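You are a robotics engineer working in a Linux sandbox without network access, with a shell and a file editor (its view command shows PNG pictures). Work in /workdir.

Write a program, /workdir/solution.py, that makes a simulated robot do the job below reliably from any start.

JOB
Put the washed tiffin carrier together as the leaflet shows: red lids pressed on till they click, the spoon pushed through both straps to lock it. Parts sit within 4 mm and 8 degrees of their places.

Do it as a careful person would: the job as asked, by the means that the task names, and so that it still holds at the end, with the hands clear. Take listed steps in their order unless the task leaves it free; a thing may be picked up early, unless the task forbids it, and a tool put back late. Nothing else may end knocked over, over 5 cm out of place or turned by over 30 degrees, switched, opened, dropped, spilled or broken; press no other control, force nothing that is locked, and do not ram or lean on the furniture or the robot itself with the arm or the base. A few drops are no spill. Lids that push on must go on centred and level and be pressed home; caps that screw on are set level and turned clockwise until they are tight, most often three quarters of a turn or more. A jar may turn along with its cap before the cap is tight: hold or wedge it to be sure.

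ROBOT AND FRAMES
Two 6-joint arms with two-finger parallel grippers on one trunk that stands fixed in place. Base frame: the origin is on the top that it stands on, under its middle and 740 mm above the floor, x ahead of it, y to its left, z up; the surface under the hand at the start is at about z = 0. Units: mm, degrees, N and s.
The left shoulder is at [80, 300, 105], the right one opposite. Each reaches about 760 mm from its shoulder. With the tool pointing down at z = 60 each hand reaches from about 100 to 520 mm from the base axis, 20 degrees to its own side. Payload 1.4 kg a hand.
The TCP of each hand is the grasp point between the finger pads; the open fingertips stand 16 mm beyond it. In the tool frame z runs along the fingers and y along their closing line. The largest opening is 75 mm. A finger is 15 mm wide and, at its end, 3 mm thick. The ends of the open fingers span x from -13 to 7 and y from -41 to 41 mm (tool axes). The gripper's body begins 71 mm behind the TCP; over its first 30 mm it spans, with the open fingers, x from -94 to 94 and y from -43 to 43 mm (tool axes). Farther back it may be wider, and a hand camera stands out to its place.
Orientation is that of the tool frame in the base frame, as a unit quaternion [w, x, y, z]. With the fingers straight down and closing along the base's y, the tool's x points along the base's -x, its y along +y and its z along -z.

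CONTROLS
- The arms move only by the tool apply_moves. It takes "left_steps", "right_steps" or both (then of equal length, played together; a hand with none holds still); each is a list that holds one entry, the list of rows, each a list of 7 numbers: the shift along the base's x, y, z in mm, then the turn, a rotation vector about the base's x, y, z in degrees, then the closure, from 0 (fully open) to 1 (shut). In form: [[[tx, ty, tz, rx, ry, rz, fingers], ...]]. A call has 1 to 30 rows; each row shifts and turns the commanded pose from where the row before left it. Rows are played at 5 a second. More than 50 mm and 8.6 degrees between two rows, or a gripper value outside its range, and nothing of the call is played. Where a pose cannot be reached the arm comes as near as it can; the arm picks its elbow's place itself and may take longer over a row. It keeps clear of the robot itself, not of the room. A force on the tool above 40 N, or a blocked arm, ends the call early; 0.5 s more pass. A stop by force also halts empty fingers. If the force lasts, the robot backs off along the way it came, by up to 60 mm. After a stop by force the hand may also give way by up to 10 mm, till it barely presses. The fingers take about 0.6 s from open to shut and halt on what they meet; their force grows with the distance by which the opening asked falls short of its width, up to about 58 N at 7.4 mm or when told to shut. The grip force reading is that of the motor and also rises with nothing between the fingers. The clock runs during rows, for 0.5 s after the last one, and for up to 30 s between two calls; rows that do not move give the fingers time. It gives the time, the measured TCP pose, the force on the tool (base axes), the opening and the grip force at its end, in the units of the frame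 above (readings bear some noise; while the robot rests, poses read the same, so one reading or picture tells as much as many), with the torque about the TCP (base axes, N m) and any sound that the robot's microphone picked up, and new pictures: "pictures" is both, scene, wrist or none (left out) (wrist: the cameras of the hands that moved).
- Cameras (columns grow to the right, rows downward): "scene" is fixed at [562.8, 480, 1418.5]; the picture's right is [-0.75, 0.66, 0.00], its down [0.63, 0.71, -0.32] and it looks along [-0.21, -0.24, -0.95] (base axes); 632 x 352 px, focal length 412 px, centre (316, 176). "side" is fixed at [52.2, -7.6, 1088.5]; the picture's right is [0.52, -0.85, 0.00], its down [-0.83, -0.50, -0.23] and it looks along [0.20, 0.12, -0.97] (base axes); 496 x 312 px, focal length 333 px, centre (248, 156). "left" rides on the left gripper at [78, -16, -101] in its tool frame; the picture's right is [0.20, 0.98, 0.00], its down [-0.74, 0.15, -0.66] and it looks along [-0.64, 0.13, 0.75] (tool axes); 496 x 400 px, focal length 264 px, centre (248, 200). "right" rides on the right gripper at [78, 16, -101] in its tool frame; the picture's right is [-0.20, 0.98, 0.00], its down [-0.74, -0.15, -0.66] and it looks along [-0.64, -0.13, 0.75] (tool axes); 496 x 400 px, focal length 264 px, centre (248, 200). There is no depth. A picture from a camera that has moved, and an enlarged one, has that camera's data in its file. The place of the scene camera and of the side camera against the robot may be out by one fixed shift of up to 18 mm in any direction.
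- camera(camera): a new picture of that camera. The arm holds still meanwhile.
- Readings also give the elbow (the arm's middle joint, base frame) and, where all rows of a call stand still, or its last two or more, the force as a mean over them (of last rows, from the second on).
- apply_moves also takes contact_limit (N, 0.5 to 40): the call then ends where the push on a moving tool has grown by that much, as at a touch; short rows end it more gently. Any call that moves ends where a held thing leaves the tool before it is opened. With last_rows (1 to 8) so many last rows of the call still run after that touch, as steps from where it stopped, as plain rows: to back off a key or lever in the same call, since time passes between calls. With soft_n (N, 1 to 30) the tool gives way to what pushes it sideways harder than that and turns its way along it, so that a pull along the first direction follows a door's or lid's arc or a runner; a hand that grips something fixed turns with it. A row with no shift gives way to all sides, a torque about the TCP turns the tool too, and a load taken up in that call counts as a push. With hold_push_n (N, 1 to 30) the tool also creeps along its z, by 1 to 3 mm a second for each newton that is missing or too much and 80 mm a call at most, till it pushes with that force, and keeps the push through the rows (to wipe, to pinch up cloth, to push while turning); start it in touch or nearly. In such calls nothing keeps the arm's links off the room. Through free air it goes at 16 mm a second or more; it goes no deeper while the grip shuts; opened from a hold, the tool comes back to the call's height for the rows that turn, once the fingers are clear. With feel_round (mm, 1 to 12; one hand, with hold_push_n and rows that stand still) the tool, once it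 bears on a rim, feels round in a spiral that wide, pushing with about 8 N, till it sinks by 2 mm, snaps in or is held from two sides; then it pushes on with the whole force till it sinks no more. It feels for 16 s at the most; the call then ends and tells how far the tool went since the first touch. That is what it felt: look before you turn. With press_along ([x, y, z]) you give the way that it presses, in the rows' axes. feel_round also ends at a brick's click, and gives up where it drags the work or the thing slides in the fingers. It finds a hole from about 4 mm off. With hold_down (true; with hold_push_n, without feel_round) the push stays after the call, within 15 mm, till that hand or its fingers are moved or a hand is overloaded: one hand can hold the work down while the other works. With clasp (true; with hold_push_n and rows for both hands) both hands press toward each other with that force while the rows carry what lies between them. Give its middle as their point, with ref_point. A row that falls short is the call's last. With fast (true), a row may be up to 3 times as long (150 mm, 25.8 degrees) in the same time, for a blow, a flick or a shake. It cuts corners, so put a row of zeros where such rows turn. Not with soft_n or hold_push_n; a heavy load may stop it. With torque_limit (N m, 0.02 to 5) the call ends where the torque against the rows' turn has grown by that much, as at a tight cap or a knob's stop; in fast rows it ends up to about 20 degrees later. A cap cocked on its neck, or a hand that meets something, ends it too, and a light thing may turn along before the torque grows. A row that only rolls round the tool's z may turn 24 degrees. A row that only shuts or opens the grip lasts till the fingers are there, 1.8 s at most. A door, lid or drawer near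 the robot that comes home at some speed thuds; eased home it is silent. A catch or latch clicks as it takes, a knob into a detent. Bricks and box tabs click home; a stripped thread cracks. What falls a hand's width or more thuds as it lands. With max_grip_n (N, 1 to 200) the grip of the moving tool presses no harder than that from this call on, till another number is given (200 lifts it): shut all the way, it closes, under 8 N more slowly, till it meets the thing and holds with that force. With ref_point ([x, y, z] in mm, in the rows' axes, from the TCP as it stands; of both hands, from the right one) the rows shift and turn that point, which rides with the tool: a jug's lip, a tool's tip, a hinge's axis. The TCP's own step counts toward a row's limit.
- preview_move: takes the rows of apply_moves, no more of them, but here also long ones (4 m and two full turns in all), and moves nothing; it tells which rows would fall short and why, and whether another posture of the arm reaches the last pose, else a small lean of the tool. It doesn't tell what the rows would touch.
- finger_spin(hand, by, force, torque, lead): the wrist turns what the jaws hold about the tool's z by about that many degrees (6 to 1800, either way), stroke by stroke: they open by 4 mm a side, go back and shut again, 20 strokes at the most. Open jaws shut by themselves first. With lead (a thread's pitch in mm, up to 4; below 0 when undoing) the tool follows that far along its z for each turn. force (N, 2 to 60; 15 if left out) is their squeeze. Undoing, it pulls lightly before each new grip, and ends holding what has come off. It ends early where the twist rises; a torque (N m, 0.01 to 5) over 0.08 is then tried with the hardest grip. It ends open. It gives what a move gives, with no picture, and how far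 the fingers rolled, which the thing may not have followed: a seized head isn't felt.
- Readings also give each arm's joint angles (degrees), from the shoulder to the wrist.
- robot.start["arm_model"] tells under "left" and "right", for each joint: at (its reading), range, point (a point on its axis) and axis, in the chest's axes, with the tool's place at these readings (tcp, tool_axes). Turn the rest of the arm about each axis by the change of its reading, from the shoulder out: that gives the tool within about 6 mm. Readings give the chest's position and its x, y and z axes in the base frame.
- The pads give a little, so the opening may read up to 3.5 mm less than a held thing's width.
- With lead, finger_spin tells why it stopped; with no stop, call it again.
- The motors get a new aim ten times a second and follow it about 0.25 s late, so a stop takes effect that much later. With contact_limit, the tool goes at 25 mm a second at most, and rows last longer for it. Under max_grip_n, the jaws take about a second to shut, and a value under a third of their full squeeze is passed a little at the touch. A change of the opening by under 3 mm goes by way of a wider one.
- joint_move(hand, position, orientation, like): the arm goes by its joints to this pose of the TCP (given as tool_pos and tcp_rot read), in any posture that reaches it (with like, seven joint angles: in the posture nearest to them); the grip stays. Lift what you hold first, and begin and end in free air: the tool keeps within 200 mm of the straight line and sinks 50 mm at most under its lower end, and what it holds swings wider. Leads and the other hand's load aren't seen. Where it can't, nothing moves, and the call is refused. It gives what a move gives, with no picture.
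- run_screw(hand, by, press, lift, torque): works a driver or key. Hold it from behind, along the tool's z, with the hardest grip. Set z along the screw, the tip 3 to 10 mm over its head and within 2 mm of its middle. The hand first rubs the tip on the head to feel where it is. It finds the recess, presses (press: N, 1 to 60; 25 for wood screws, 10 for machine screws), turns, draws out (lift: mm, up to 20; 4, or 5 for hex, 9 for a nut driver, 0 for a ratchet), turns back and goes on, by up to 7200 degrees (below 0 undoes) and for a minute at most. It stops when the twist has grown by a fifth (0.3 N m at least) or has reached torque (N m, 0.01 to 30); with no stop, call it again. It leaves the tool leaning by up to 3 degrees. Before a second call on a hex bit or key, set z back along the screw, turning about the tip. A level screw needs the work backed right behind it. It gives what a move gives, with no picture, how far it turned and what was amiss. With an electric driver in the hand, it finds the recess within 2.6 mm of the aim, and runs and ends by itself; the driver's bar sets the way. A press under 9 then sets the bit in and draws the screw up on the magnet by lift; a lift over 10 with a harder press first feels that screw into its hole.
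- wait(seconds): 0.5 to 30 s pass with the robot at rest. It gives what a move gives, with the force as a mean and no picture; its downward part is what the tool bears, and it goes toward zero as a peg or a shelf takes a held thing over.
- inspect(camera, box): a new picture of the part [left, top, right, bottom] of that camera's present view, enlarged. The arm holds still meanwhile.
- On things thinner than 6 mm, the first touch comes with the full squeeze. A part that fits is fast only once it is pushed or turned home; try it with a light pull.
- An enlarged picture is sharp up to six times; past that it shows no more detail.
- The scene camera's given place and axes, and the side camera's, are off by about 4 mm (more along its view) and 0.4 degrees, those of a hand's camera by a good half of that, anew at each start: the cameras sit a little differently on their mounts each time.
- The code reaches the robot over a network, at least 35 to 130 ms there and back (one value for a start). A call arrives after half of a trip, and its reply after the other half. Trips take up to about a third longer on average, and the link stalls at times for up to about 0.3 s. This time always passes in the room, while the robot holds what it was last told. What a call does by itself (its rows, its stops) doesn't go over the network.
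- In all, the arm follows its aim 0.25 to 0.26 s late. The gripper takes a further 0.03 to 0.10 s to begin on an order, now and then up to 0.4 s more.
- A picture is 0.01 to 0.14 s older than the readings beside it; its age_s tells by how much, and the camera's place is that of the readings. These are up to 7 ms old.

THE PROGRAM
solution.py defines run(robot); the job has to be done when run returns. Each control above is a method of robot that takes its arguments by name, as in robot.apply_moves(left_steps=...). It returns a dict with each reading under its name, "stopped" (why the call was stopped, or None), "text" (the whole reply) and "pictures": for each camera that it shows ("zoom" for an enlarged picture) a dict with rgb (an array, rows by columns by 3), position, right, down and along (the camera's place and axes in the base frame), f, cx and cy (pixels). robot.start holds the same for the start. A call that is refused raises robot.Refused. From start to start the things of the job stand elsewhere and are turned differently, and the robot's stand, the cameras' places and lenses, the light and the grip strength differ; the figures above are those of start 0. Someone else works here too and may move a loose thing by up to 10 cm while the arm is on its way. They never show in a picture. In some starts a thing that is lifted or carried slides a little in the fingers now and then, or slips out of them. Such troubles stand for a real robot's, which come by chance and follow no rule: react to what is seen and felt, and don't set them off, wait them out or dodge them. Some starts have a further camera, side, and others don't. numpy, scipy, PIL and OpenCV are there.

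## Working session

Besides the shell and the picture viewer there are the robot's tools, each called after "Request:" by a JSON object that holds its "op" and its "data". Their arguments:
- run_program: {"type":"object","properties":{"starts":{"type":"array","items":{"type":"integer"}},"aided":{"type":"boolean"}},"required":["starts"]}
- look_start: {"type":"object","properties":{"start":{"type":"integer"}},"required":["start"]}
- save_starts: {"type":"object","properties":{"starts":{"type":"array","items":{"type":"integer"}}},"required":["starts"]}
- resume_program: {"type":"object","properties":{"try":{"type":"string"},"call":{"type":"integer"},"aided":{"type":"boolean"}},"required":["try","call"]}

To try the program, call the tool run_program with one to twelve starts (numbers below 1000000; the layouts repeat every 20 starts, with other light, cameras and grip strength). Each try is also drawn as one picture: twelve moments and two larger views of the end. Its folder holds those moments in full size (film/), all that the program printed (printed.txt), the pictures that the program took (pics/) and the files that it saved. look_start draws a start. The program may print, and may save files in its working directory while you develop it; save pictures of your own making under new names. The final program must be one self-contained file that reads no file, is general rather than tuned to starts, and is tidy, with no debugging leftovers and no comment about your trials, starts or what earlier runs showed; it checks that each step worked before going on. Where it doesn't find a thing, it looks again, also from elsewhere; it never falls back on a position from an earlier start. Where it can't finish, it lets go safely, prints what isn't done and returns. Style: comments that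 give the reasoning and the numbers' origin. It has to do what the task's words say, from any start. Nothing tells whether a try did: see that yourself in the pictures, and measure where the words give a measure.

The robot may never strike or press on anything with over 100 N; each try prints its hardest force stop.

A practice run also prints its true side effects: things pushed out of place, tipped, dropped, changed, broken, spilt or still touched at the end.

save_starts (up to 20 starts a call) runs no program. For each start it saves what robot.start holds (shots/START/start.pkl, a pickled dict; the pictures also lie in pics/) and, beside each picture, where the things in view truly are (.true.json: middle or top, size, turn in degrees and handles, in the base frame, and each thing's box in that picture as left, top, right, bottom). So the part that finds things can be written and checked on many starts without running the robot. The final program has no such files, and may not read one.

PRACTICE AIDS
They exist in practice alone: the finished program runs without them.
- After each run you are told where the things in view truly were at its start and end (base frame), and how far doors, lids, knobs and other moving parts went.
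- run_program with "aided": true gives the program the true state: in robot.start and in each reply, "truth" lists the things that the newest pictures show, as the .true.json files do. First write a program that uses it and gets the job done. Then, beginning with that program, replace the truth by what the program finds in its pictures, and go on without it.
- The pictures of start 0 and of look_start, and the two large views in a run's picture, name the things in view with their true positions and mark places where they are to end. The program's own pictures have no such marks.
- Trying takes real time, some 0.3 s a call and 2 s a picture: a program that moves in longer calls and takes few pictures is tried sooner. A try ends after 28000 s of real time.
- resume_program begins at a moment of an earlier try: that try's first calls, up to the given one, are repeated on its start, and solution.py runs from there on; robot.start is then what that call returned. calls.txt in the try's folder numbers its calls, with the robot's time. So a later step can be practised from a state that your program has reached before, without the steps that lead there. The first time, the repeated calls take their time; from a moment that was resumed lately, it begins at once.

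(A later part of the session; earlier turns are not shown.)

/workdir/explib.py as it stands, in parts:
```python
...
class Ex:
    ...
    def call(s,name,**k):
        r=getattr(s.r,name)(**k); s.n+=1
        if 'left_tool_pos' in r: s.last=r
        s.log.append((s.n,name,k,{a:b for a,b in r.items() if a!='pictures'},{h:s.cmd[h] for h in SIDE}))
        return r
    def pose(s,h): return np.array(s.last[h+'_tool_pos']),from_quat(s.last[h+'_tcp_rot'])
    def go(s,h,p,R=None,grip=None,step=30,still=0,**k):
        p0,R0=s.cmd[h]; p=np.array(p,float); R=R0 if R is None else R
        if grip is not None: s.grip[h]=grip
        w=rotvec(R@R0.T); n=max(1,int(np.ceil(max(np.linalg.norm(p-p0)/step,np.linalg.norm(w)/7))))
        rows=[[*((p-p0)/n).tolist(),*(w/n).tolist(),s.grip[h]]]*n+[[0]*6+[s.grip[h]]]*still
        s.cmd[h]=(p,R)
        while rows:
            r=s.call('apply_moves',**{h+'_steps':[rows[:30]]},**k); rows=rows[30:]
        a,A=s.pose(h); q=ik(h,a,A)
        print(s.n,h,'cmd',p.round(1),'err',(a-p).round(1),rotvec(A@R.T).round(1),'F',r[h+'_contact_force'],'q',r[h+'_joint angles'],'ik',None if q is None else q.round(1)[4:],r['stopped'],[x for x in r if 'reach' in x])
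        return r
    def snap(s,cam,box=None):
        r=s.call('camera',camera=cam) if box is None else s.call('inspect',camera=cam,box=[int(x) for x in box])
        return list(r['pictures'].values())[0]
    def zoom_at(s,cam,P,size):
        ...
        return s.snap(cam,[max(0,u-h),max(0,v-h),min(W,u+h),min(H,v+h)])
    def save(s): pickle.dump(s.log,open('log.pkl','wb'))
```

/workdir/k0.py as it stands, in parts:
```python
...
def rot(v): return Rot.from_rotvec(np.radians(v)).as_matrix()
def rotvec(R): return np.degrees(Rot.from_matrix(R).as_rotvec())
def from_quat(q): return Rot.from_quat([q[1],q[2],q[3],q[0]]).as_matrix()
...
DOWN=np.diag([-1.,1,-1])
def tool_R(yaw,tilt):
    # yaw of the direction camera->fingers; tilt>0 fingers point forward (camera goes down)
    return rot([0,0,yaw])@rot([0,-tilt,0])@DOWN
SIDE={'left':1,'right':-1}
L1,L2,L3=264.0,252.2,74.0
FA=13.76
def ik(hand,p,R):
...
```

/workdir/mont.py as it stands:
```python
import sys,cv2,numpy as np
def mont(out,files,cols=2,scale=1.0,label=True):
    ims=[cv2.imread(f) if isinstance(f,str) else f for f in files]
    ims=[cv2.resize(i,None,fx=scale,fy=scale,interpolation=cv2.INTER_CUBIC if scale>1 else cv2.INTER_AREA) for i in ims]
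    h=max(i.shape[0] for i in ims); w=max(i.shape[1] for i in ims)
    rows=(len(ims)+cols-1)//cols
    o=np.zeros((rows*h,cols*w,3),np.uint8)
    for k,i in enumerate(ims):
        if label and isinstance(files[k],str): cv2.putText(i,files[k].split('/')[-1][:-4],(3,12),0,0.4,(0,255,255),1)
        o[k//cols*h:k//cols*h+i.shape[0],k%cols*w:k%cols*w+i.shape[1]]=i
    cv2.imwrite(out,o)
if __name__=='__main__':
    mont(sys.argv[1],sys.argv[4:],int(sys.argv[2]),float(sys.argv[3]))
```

View /workdir/tmp/a.png

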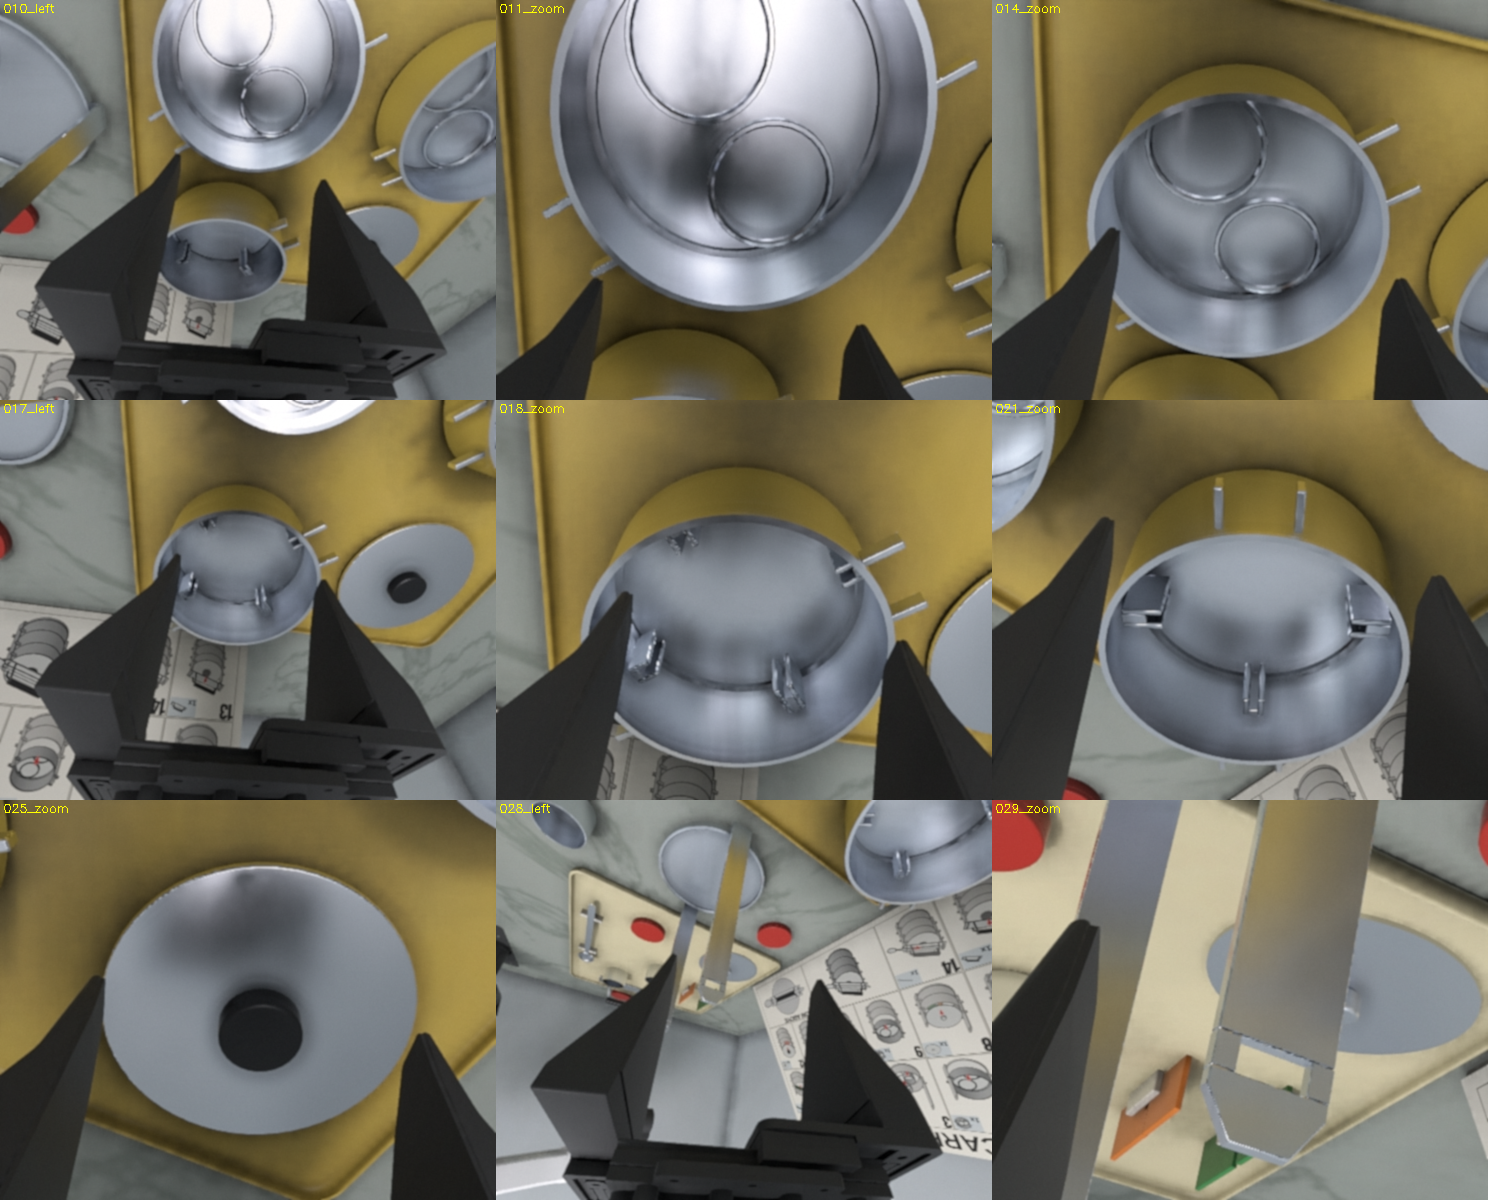

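View /workdir/tmp/b.png

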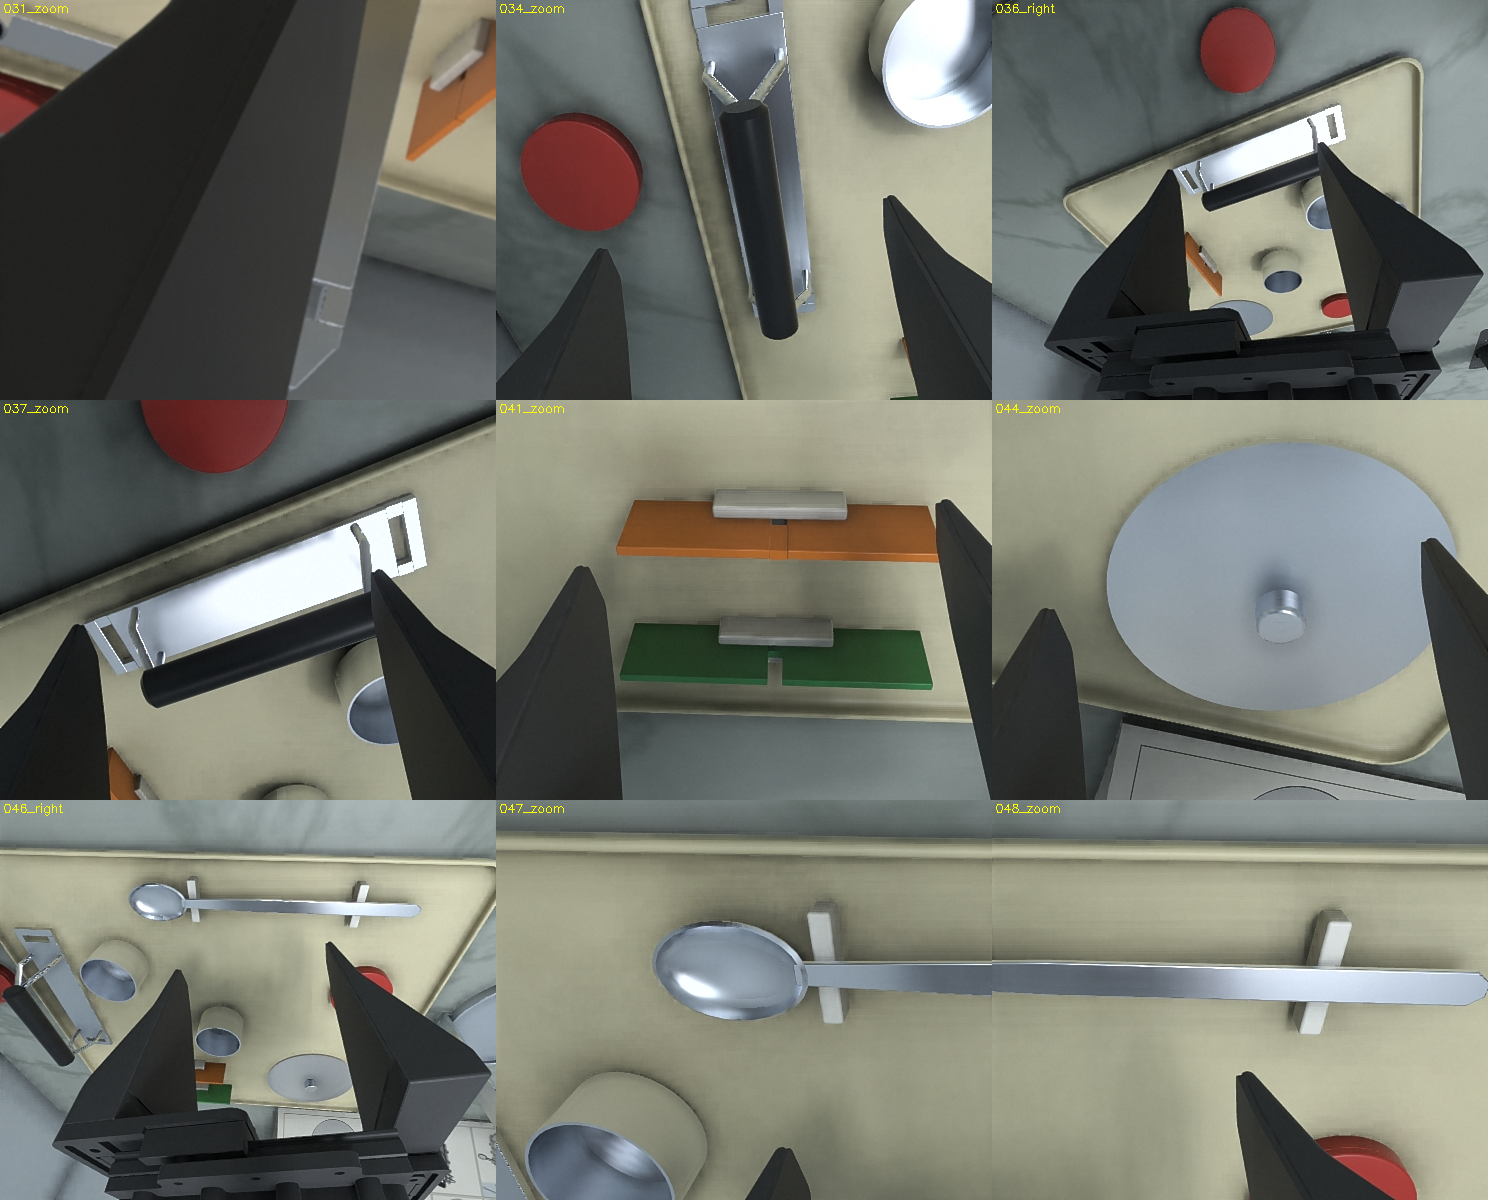

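View /workdir/tmp/c.png

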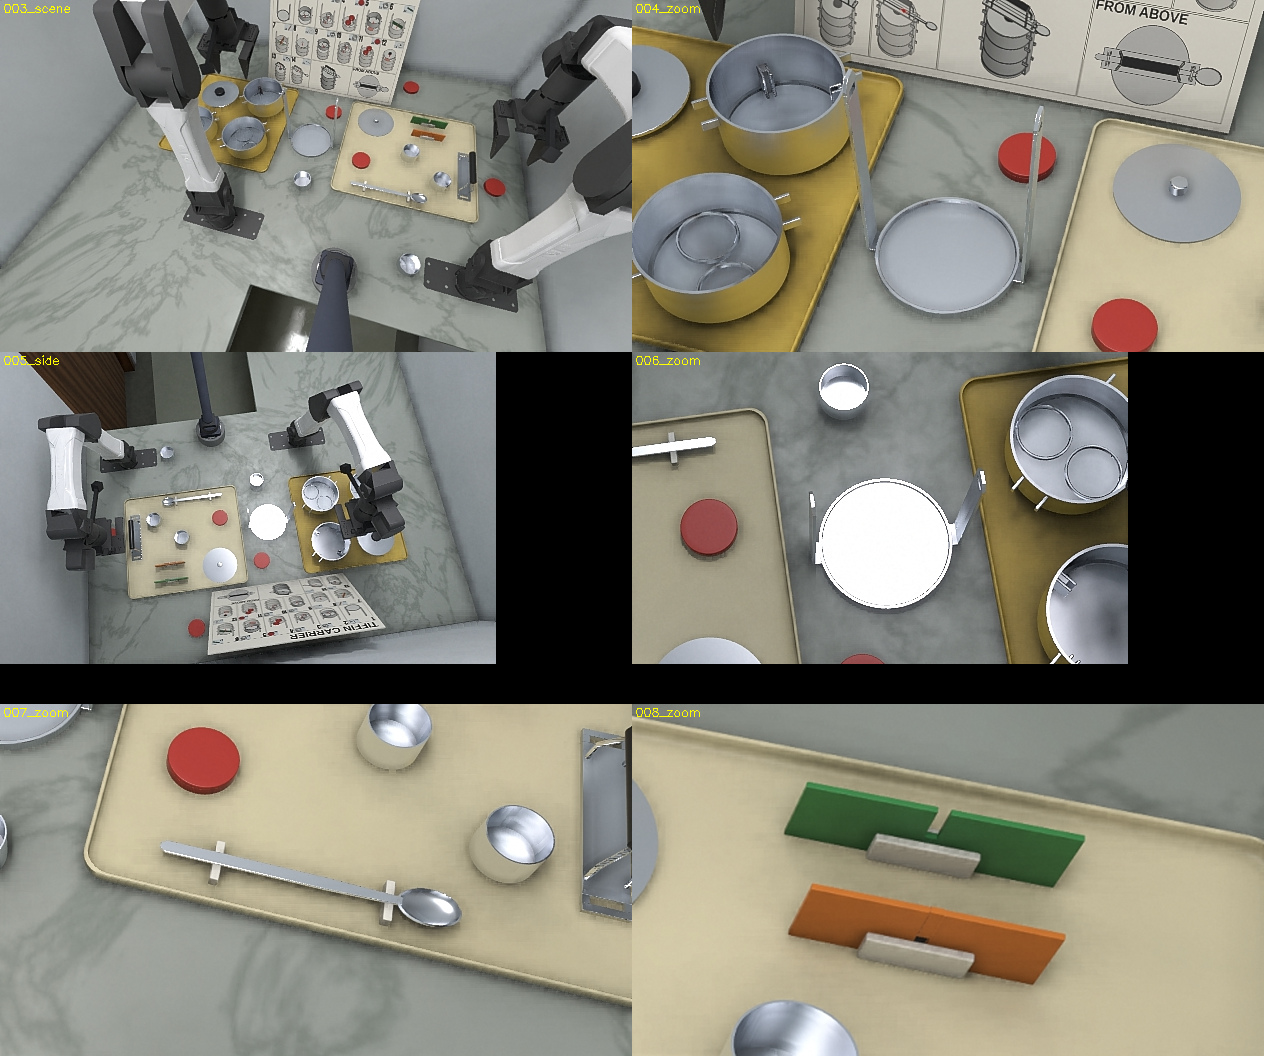

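```bash
cd /workdir; cat >> k0.py <<'EOF'
def fk(hand,q):
    s=SIDE[hand]; q=np.radians(q); a=-s*q[0]
    u=np.array([np.cos(a),np.sin(a),0]); v=np.array([-u[1],u[0],0]); w=np.array([0,0,1.])
    d=lambda t:np.sin(t)*u+np.cos(t)*w
    link=d(q[1]+q[2]+q[3]); lat=s*(q[4]-np.pi/2)
    W=np.array([60,300*s,105])+20*u+L1*d(q[1])+L2*d(q[1]+q[2]-np.radians(FA))+L3*link
    z=np.cos(lat)*link+np.sin(lat)*v; x0=np.cross(v,link); y0=np.cross(z,x0); r=-s*q[5]
    x=np.cos(r)*x0+np.sin(r)*y0
    return W+44.1*x+166.3*z,np.stack([x,np.cross(z,x),z],1)
EOF
python3 - <<'EOF'
s=open('/workdir/explib.py').read()
s=s.replace("        print(s.n,h,","        if r['stopped'] or any('reach' in x for x in r): print(s.n,h,")
s=s.replace("        return list(r['pictures'].values())[0]","        p=list(r['pictures'].values())[0]; s.pics.append(dict(p,cam=cam,n=s.n,tag=s.tag,read={a:b for a,b in s.last.items() if a not in('pictures','text','arm_model')},rgb=cv2.imencode('.png',p['rgb'])[1])); return p")
s=s.replace("s.n=0\n","s.n=0; s.pics=[]; s.tag=''\n")
s=s.replace("open('log.pkl','wb'))","open('log.pkl','wb')); pickle.dump(s.pics,open('pics.pkl','wb'))")
open('/workdir/explib.py','w').write(s)
EOF
cat > e2.py <<'EOF'
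def run(robot):
    e=Ex(robot)
    try:
        t=time.time()
        # dead band: slow ramps
        p0=np.array([350,-250,130.]); e.go('right',p0,tool_R(0,10))
        e.tag='ramp'
        for ax in range(3):
            for d in list(range(1,9))+list(range(7,-9,-1))+list(range(-7,1)):
                e.go('right',p0+np.eye(3)[ax]*d*1.5)
        print('ramp',e.n,time.time()-t)
        # dither in joint space
        rng=np.random.default_rng(0)
        for k in range(12):
            p=p0+rng.uniform(-40,40,3)*[1,1,.5]; R=tool_R(rng.uniform(-30,30),10); e.go('right',p,R)
            a,A=e.pose('right'); e0=(a-p).round(1),rotvec(A@R.T).round(1)
            q=ik('right',p,R); amp=np.array([1,-1,1.5,-2,2,3.])*(1 if k<6 else 1.5)
            n=8 if k%2 else 14
            poses=[(p,R)]+[fk('right',q+amp*(-1)**i*(1-i/n)) for i in range(n+1)]
            rows=[[*(b[0]-a[0]).tolist(),*rotvec(b[1]@a[1].T).tolist(),0] for a,b in zip(poses,poses[1:])]
            try: e.call('apply_moves',right_steps=[rows],fast=True)
            except robot.Refused as x: print(x); continue
            a,A=e.pose('right'); print('dither',n,*e0,(a-p).round(1),rotvec(A@R.T).round(1),(ik('right',a,A)-q).round(2))
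        # hand geometry
        e.tag='hand'
        e.go('right',[330,-200,300],tool_R(20,50))
        for p,R,g in (([300,-60,330],tool_R(50,70),0),([300,-60,330],tool_R(50,70),1),([300,-60,330],tool_R(50,70)@rot([0,0,50]),1),([300,-60,330],tool_R(50,70)@rot([0,0,100]),0),([300,-60,330],tool_R(50,70)@rot([0,0,-50]),0),([300,-60,330],tool_R(50,70)@rot([0,0,-100]),0),([300,-60,330],tool_R(50,70)@rot([0,0,-100]),1)):
            e.go('right',p,R,grip=g,still=3)
            a,A=e.pose('right')
            e.zoom_at('scene',a-70*A[:,2],270); e.zoom_at('side',a-70*A[:,2],270)
        print(time.time()-t)
    finally: e.save()
EOF
cat k0.py explib.py e2.py > solution.py; python3 -c "
from k0 import *
for h in SIDE:
  q=np.array([10,20,80,60,70,40.]);print(ik(h,*fk(h,q)))"
```

```text
[10. 20. 80. 60. 70. 40.]
[10. 20. 80. 60. 70. 40.]
```

Request:
{"op": "run_program", "data": {"starts": [10]}}

```text
start 10: the program ran to its end; ended at 158 s after 143 calls; force stops 0; side effects: none; picture: runs/004_start10/film.png
truly, at the start (base frame, mm): tiffin frame middle [350.0, 150.0, 92.0], turned -90.0 degrees; two-well tin middle [290.0, 330.0, 28.0], turned -50.0 degrees; pickle pot middle [366.0, -134.0, 19.0], turned -12.0 degrees; pickle pot middle [204.0, 133.0, 15.0], turned -44.0 degrees; two-well tin middle [290.0, 490.0, 28.0], turned -50.0 degrees; pickle pot middle [62.0, -159.0, 15.0], turned 35.0 degrees; pickle pot middle [295.0, -219.0, 19.0], turned -90.0 degrees; deep grooved tin middle [450.0, 330.0, 33.0], turned -50.0 degrees; long divider middle [495.0, -180.0, 18.0], turned -90.0 degrees; short divider middle [445.0, -180.0, 18.0], turned -90.0 degrees; flat inner lid middle [468.0, -25.0, 11.0], turned -90.0 degrees; black-knobbed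 lid middle [450.0, 490.0, 15.0], turned -90.0 degrees; carrying handle middle [340.0, -287.0, 32.0], turned 0.0 degrees; locking spoon middle [235.0, -90.0, 14.0], turned -90.0 degrees; pickle pot lid middle [648.0, -118.0, 5.0], turned -14.0 degrees; pickle pot lid middle [314.0, -6.0, 9.0], turned -163.0 degrees
truly, at the end (base frame, mm): tiffin frame middle [350.0, 150.0, 92.0], turned -90.0 degrees; two-well tin middle [290.0, 330.0, 28.0], turned -50.0 degrees; pickle pot middle [366.0, -134.0, 19.0], turned -12.0 degrees; pickle pot middle [204.0, 133.0, 15.0], turned -44.0 degrees; two-well tin middle [290.0, 490.0, 28.0], turned -50.0 degrees; pickle pot middle [62.0, -159.0, 15.0], turned 35.0 degrees; pickle pot middle [295.0, -219.0, 19.0], turned -90.0 degrees; deep grooved tin middle [450.0, 330.0, 33.0], turned -50.0 degrees; long divider middle [495.0, -180.0, 18.0], turned -90.0 degrees; short divider middle [445.0, -180.0, 18.0], turned -90.0 degrees; flat inner lid middle [468.0, -25.0, 11.0], turned -90.0 degrees; black-knobbed lid middle [450.0, 490.0, 15.0], turned -90.0 degrees; carrying handle middle [340.0, -287.0, 32.0], turned 0.0 degrees; locking spoon middle [235.0, -90.0, 14.0], turned -90.0 degrees; pickle pot lid middle [648.0, -118.0, 5.0], turned -14.0 degrees; pickle pot lid middle [314.0, -6.0, 9.0], turned -163.0 degrees
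ramp 97 98.48591041564941
dither 14 [-1.6  1.   1.3] [0.  0.3 1.8] [ 0.1 -0.7 -0.5] [ 0.   0.2 -0.1] [-0.15  0.16 -0.05  0.04 -0.05 -0.07]
dither 8 [ 2.3 -0.  -0.3] [-0.1 -0.9 -1.7] [ 0.3 -0.  -0.5] [-0.  -0.1 -0.2] [-0.    0.02  0.08 -0.15  0.07  0.15]
dither 14 [ 1.8  1.2 -1. ] [ 0.2 -0.1  1.7] [-0.3 -0.  -0.6] [ 0.1  0.1 -0.2] [-0.06  0.    0.15 -0.05 -0.1   0.14]
dither 8 [-2.6 -0.2 -0.3] [-0.5  0.3 -2. ] [ 0.4  0.  -0.8] [-0.1  0.  -0.1] [ 0.07  0.1   0.06 -0.13  0.16  0.12]
dither 14 [-2.3  1.   0.4] [-0.4  0.4 -1. ] [0.8 0.5 0.4] [ 0.1 -0.1 -0.1] [ 0.03  0.09 -0.2  -0.   -0.03  0.11]
dither 8 [ 1.8  0.9 -0.4] [-0.4 -0.4 -1.8] [-0.5  0.1 -0.4] [-0.1  0.1 -0.2] [ 0.05 -0.01  0.11  0.    0.11  0.23]
dither 14 [ 1.6  0.1 -1.5] [-0.2 -0.9 -1.3] [ 0.5  0.2 -0.4] [-0.1 -0.2 -0. ] [ 0.12 -0.09  0.19 -0.31  0.2   0.13]
dither 8 [-2.5  0.4  0.9] [-0.   0.2  1.8] [-0.4 -0.5 -1. ] [ 0.   0.2 -0. ] [-0.11  0.08  0.15 -0.01 -0.08 -0.09]
dither 14 [-3.4 -0.2 -1.1] [-0.   1.   1.2] [ 0.2 -0.2 -1.4] [-0.   0.1 -0. ] [-0.05  0.1   0.22 -0.24  0.01 -0.02]
dither 8 [ 3.1  1.  -0.1] [ 0.3 -1.2 -0.9] [0.1 0.1 0.2] [ 0.1 -0.1 -0.1] [ 0.   -0.09  0.05 -0.09 -0.    0.11]
dither 14 [-2.4  0.5  0.6] [-0.5  0.6 -1. ] [-1.6  0.3 -1.4] [-0.   0.2 -0.1] [ 0.09 -0.15  0.48 -0.1   0.05  0.15]
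dither 8 [-2.1 -0.4 -1.2] [-0.5  0.8 -1.2] [ 0.5  0.1 -0.4] [ 0.1 -0.1 -0. ] [-0.02 -0.01  0.1  -0.21 -0.02  0.  ]
138 right cmd [300. -60. 330.] err [  1.2   0.5 -10.1] [10.9 15.5 -7.2] F [4.9, -0.8, -1.2] q [53.9, -31.5, 0.0, 115.3, 27.9, 93.6, -78.4] ik [ 93.7 -78.3] stopped in row 7 (right hand): the arm was blocked (forearm on something outside); the commanded pose is now the measured one []
194.05670881271362
```

```bash
cd /workdir; cat > an.py <<'EOF'
import pickle,cv2,numpy as np,glob
from k0 import *
from mont import mont
np.set_printoptions(suppress=True,linewidth=200,precision=2)
def rundir(n): return glob.glob(f'/workdir/runs/{n:03d}_*')[0]
def pics(n):
    P=pickle.load(open(rundir(n)+'/pics.pkl','rb'))
    for p in P: p['rgb']=cv2.imdecode(p['rgb'],1)
    return P
def log(n): return pickle.load(open(rundir(n)+'/log.pkl','rb'))
EOF
python3 - <<'EOF'
from an import *
L=log(4)
for n,name,k,r,cmd in L[1:97:2]:
    p,R=cmd['right']; a=np.array(r['right_tool_pos']);A=from_quat(r['right_tcp_rot'])
    print(n,p-[350,-250,130],a-[350,-250,130],ik('right',a,A)-ik('right',p,R),r['right_contact_force'],r['time_s'])
P=pics(4)
mont('tmp/a.png',[p['rgb'][:,:,::-1][:,100:532] for p in P[::2]],4,0.9)
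mont('tmp/b.png',[p['rgb'][:,:,::-1][:,70:430] for p in P[1::2]],4,1.0)
EOF
```

```text
2 [1.5 0.  0. ] [-1.2 -0.6 -0.7] [-0.14 -0.19  0.37  0.24 -0.37 -0.68] [-2.9, -0.3, -1.8] 2.0
4 [4.5 0.  0. ] [2.8 0.2 0.4] [-0.   -0.16  0.09  0.27 -0.31 -0.55] [-5.3, -1.1, -2.8] 3.7
6 [7.5 0.  0. ] [6.5 0.5 0.4] [ 0.04 -0.1   0.03  0.16 -0.29 -0.51] [-5.4, -0.2, -2.4] 5.4
8 [10.5  0.   0. ] [ 9.1  0.8 -0.1] [ 0.09 -0.18  0.23  0.04 -0.27 -0.34] [-5.3, -0.3, -2.4] 7.2
10 [10.5  0.   0. ] [10.8  0.7  0. ] [ 0.05  0.08 -0.09 -0.02 -0.27 -0.51] [-0.6, -0.9, -0.3] 8.9
12 [7.5 0.  0. ] [ 6.7  0.8 -1.1] [ 0.07  0.16  0.08  0.08 -0.32 -0.48] [4.8, -0.2, 1.3] 10.6
14 [4.5 0.  0. ] [ 4.4  0.4 -0.2] [-0.01  0.19 -0.16  0.17 -0.31 -0.56] [5.0, 0.4, 0.9] 12.3
16 [1.5 0.  0. ] [ 1.1  0.4 -0.2] [-0.01  0.13 -0.09  0.16 -0.31 -0.55] [5.0, -0.3, 1.3] 13.9
18 [-1.5  0.   0. ] [-1.1  1.1  0. ] [ 0.09  0.43 -0.46  0.35 -0.32 -0.46] [4.9, -0.8, 1.7] 15.6
20 [-4.5  0.   0. ] [-5.3  0.4 -0.2] [ 0.05  0.28 -0.24  0.42 -0.23 -0.5 ] [3.7, 0.3, 2.9] 17.3
22 [-7.5  0.   0. ] [-8.7  0.4 -0.4] [ 0.05  0.29 -0.21  0.48 -0.25 -0.5 ] [4.0, 0.4, 1.8] 19.0
24 [-10.5   0.    0. ] [-11.4   0.4  -0.4] [ 0.03  0.36 -0.28  0.48 -0.24 -0.4 ] [5.8, 0.1, 1.4] 20.7
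26 [-10.5   0.    0. ] [-13.    0.3  -0.4] [ 0.07 -0.1   0.2   0.35 -0.22 -0.36] [-0.3, -1.0, -1.1] 22.3
28 [-7.5  0.   0. ] [-10.6   0.   -0.5] [-0.02 -0.37  0.51  0.17 -0.33 -0.45] [-3.7, -1.8, -2.4] 24.1
30 [-4.5  0.   0. ] [-6.2  0.9  0.5] [ 0.12 -0.13  0.03  0.3  -0.28 -0.32] [-3.6, -1.1, -2.7] 25.7
32 [-1.5  0.   0. ] [-2.5  0.6  0.6] [ 0.03 -0.1  -0.02  0.21 -0.26 -0.18] [-4.1, 0.1, -2.7] 27.3
34 [0.  1.5 0. ] [-1.6  2.4  0.8] [ 0.14 -0.32  0.17  0.12 -0.25 -0.41] [-4.7, -1.0, -3.5] 29.0
36 [0.  4.5 0. ] [-0.6  4.8  0.8] [ 0.   -0.13 -0.04  0.14 -0.28 -0.55] [-4.1, -1.0, -2.5] 30.6
38 [0.  7.5 0. ] [-0.7  7.8  0. ] [ 0.02 -0.15  0.17 -0.05 -0.28 -0.65] [-4.4, -1.2, -1.6] 32.3
40 [ 0.  10.5  0. ] [-1.  10.7  0.4] [ 0.01 -0.22  0.15  0.03 -0.28 -0.65] [-4.5, -1.9, -2.6] 34.0
42 [ 0.  10.5  0. ] [-0.7 10.8  0.4] [-0.01 -0.16  0.08  0.04 -0.26 -0.34] [-1.9, -0.5, -1.4] 35.6
44 [0.  7.5 0. ] [-0.2  9.   0.8] [ 0.17 -0.1  -0.07  0.04 -0.18  0.18] [-0.5, 0.2, -1.9] 37.3
46 [0.  4.5 0. ] [0.3 6.1 0.6] [ 0.19  0.02 -0.15  0.03 -0.02  0.65] [1.6, 1.3, 1.1] 39.0
48 [0.  1.5 0. ] [0.6 3.1 0.4] [ 0.17  0.18 -0.29  0.12 -0.05  0.63] [3.1, 0.9, 1.6] 40.6
50 [ 0.  -1.5  0. ] [ 0.2 -1.  -0.3] [ 0.01  0.28 -0.23  0.21  0.01  0.59] [1.3, 0.8, 0.6] 42.3
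52 [ 0.  -4.5  0. ] [-0.7 -4.  -1. ] [0.1  0.2  0.01 0.17 0.12 0.56] [4.4, 2.1, 2.7] 44.0
54 [ 0.  -7.5  0. ] [-0.2 -7.4 -0.8] [ 0.08  0.31 -0.16  0.24  0.23  0.52] [4.1, 1.4, 0.4] 45.6
56 [  0.  -10.5   0. ] [ 0.1 -9.8 -0.4] [ 0.18  0.39 -0.34  0.34  0.25  0.63] [2.8, 1.1, 0.7] 47.3
58 [  0.  -10.5   0. ] [ -0.1 -10.8  -0.8] [ 0.08  0.23 -0.07  0.13  0.35  0.4 ] [1.8, 0.5, 0.6] 49.0
60 [ 0.  -7.5  0. ] [-0.5 -7.9 -1. ] [ 0.05  0.24 -0.03  0.18  0.18 -0.08] [2.4, -0.9, 0.5] 50.6
62 [ 0.  -4.5  0. ] [-0.8 -5.7 -0.6] [-0.05  0.05  0.09  0.13  0.14 -0.52] [1.6, -0.5, -0.5] 52.2
64 [ 0.  -1.5  0. ] [-0.8 -2.2 -0.4] [-0.01  0.05  0.04  0.16  0.03 -0.58] [0.7, -0.8, -0.6] 53.9
66 [0.  0.  1.5] [ 0.  -0.4  0.8] [ 0.05 -0.08  0.25 -0.25  0.09 -0.53] [-2.8, -0.6, -2.6] 55.6
68 [0.  0.  4.5] [1.  0.4 3.9] [ 0.13 -0.07  0.21 -0.47  0.02 -0.46] [-2.7, -1.0, -2.5] 57.2
70 [0.  0.  7.5] [0.9 0.4 6.6] [ 0.13 -0.09  0.31 -0.54  0.02 -0.45] [-2.5, -2.4, -3.4] 58.9
72 [ 0.   0.  10.5] [ 0.8 -0.4 10.4] [-0.03 -0.14  0.17 -0.36  0.01 -0.49] [-2.5, -1.2, -3.5] 60.5
74 [ 0.   0.  10.5] [ 0.8 -0.1 12.2] [ 0.04 -0.1  -0.28  0.05  0.01 -0.54] [0.3, -1.0, 0.9] 62.2
76 [0.  0.  7.5] [-1.9 -0.7  8.4] [ 0.01 -0.18 -0.01  0.44  0.04 -0.45] [1.0, 0.4, 1.3] 63.8
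78 [0.  0.  4.5] [-1.6 -0.6  4.9] [ 0.02 -0.11  0.04  0.33  0.04 -0.44] [0.4, -1.0, 2.1] 65.5
80 [0.  0.  1.5] [-2.  -0.9  1.7] [ 0.02 -0.09  0.06  0.42  0.14 -0.33] [1.6, -0.9, 2.3] 67.1
82 [ 0.   0.  -1.5] [-1.5 -1.  -0.5] [-0.08 -0.   -0.22  0.59  0.01 -0.42] [1.8, 0.3, 2.4] 68.8
84 [ 0.   0.  -4.5] [-2.8 -0.9 -4.8] [ 0.02 -0.05  0.13  0.54  0.11 -0.32] [4.2, 1.6, 1.7] 70.5
86 [ 0.   0.  -7.5] [-2.1 -1.1 -7.6] [-0.08 -0.14  0.18  0.33  0.01 -0.42] [1.8, 0.8, 1.8] 72.1
88 [  0.    0.  -10.5] [-1.2 -0.4 -8.8] [ 0.05 -0.03 -0.35  0.64  0.04 -0.41] [1.0, -0.4, 2.4] 73.8
90 [  0.    0.  -10.5] [ -0.7  -0.3 -10.2] [ 0.05  0.09 -0.16  0.33  0.04 -0.41] [-4.2, -1.1, -2.9] 75.5
92 [ 0.   0.  -7.5] [ 0.3 -0.1 -8.7] [ 0.09 -0.    0.28 -0.35  0.1  -0.38] [-1.3, -0.6, -3.8] 77.2
94 [ 0.   0.  -4.5] [ 1.4  0.5 -5. ] [ 0.13 -0.08  0.2  -0.56  0.05 -0.34] [-3.1, -0.7, -3.2] 78.8
96 [ 0.   0.  -1.5] [ 0.9  0.2 -2.2] [ 0.08 -0.09  0.26 -0.49  0.03 -0.39] [-2.7, -1.5, -3.5] 80.5
```

View /workdir/tmp/a.png

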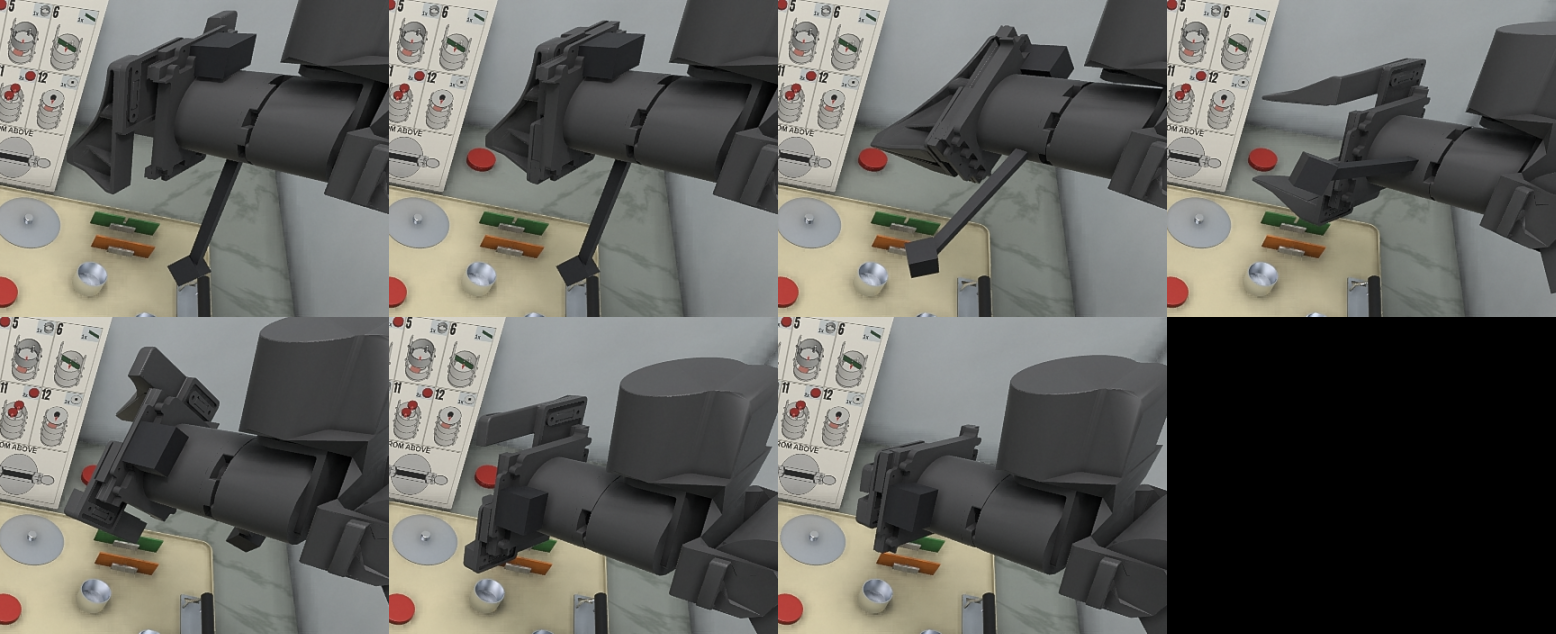

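View /workdir/tmp/b.png

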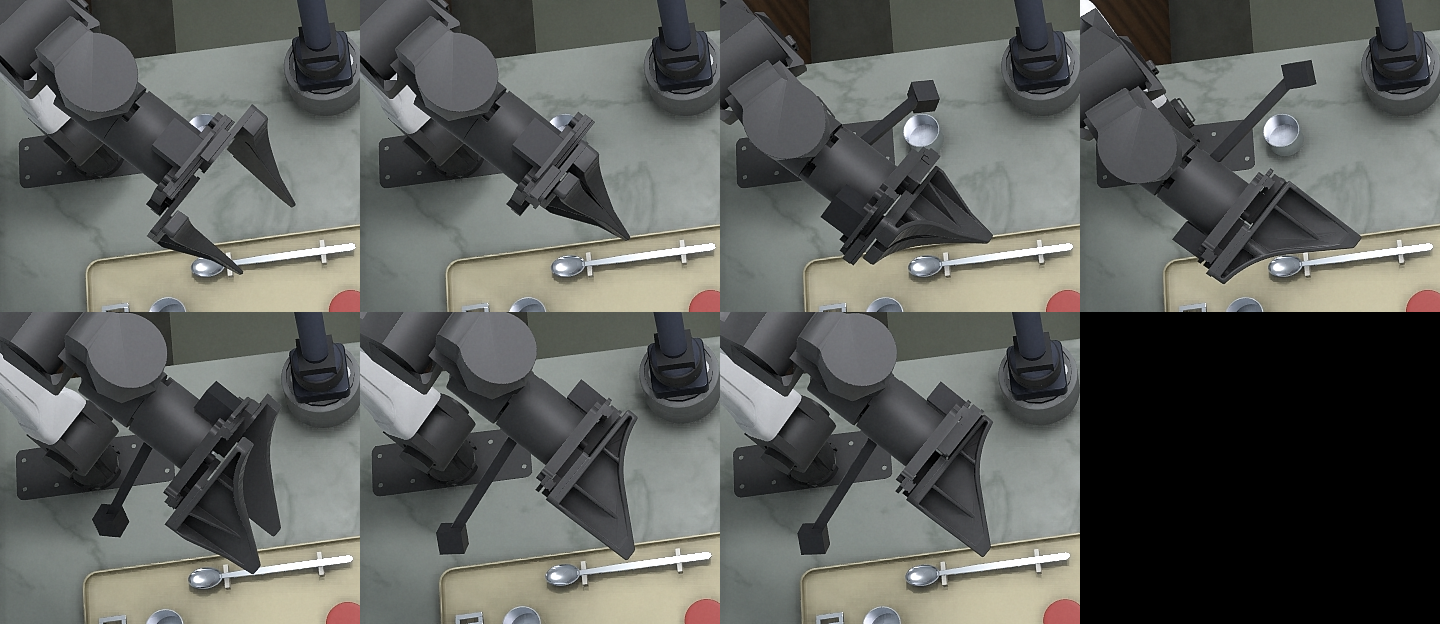

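```bash
cd /workdir; cat >> an.py <<'EOF'
def proj(c,P):
    d=np.asarray(P)-c['position']; z=d@c['along']
    return np.stack([c['cx']+c['f']*(d@c['right'])/z,c['cy']+c['f']*(d@c['down'])/z],-1)
def rect(c,O,U,V,ur,vr,s=3,grid=10,gain=1.0):
    u=np.arange(ur[0],ur[1],1/s); v=np.arange(vr[0],vr[1],1/s)
    P=np.asarray(O)+u[None,:,None]*np.asarray(U)+v[:,None,None]*np.asarray(V)
    m=(proj(c,P)-0.5).astype(np.float32)
    im=cv2.remap(c['rgb'],m[...,0],m[...,1],cv2.INTER_CUBIC)[:,:,::-1]
    im=np.clip(im*gain,0,255).astype(np.uint8).copy(); g=im.copy()
    for x in range(int(np.ceil(ur[0]/grid))*grid,int(ur[1]),grid):
        X=int(round((x-ur[0])*s)); cv2.line(g,(X,0),(X,9999),(0,255,255) if x else (0,0,255),1)
        if x%(2*grid)==0: cv2.putText(im,str(x),(X+1,10),0,.33,(0,255,255));cv2.putText(g,str(x),(X+1,10),0,.33,(0,255,255))
    for y in range(int(np.ceil(vr[0]/grid))*grid,int(vr[1]),grid):
        Y=int(round((y-vr[0])*s)); cv2.line(g,(0,Y),(9999,Y),(0,255,255) if y else (0,0,255),1)
        if y%(2*grid)==0: cv2.putText(im,str(y),(1,Y-1),0,.33,(0,255,255));cv2.putText(g,str(y),(1,Y-1),0,.33,(0,255,255))
    return cv2.addWeighted(im,.8,g,.2,0)
EOF
python3 - <<'EOF'
from an import *
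P=pics(4)
out=[]
for k,(U,uo) in ((13,(0,0)),(7,(0,0)),(1,(1,0)),(3,(1,0))):
    c=P[k]; p=np.array(c['read']['right_tool_pos']);R=from_quat(c['read']['right_tcp_rot'])
    print((c['position']-p)@R, c['read']['right_grip_width'])
    out.append(rect(c,p,R[:,U],R[:,2],(-120,110),(-190,40),3.2,gain=1.6))
mont('tmp/a.png',out,2)
EOF
```

```text
[ -33.27 -856.53  -19.14] 0.0
[-21.33 853.34  -9.31] 74.3
[-839.38 -156.59   -6.71] 75.0
[-839.29 -156.15   -6.34] 0.0
```

View /workdir/tmp/a.png

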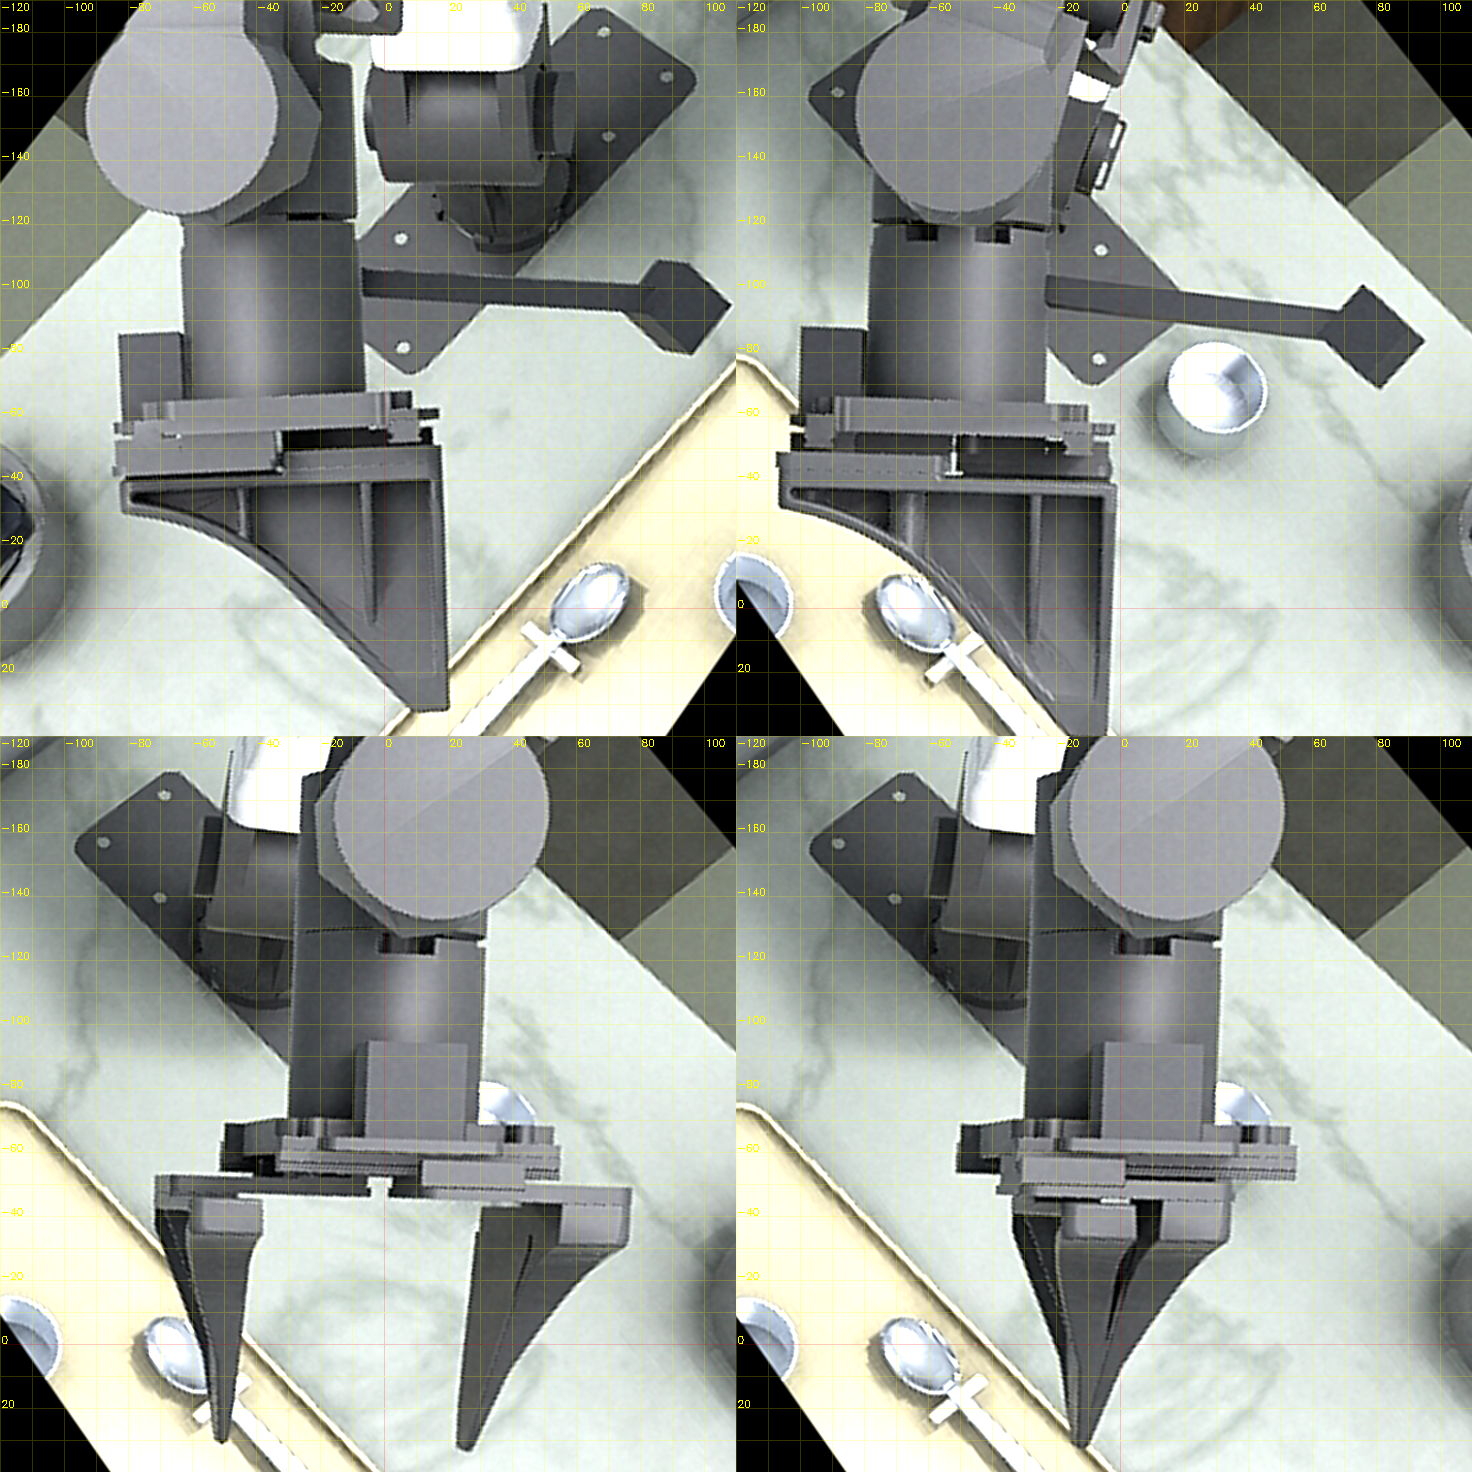

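```bash
cd /workdir
python3 - <<'EOF'
from an import *
out=[]
for s,cam in ((0,'scene'),(10,'side'),(9,'scene'),(16,'scene')):
    d=pickle.load(open(f'shots/{s}/start.pkl','rb'))
    out.append(rect(d['pictures'][cam],[0,0,0],[0,1,0],[1,0,0],(-800,800),(-200,900),0.48,grid=100))
mont('tmp/a.png',out,2)
EOF
```

```text
(no output)
```

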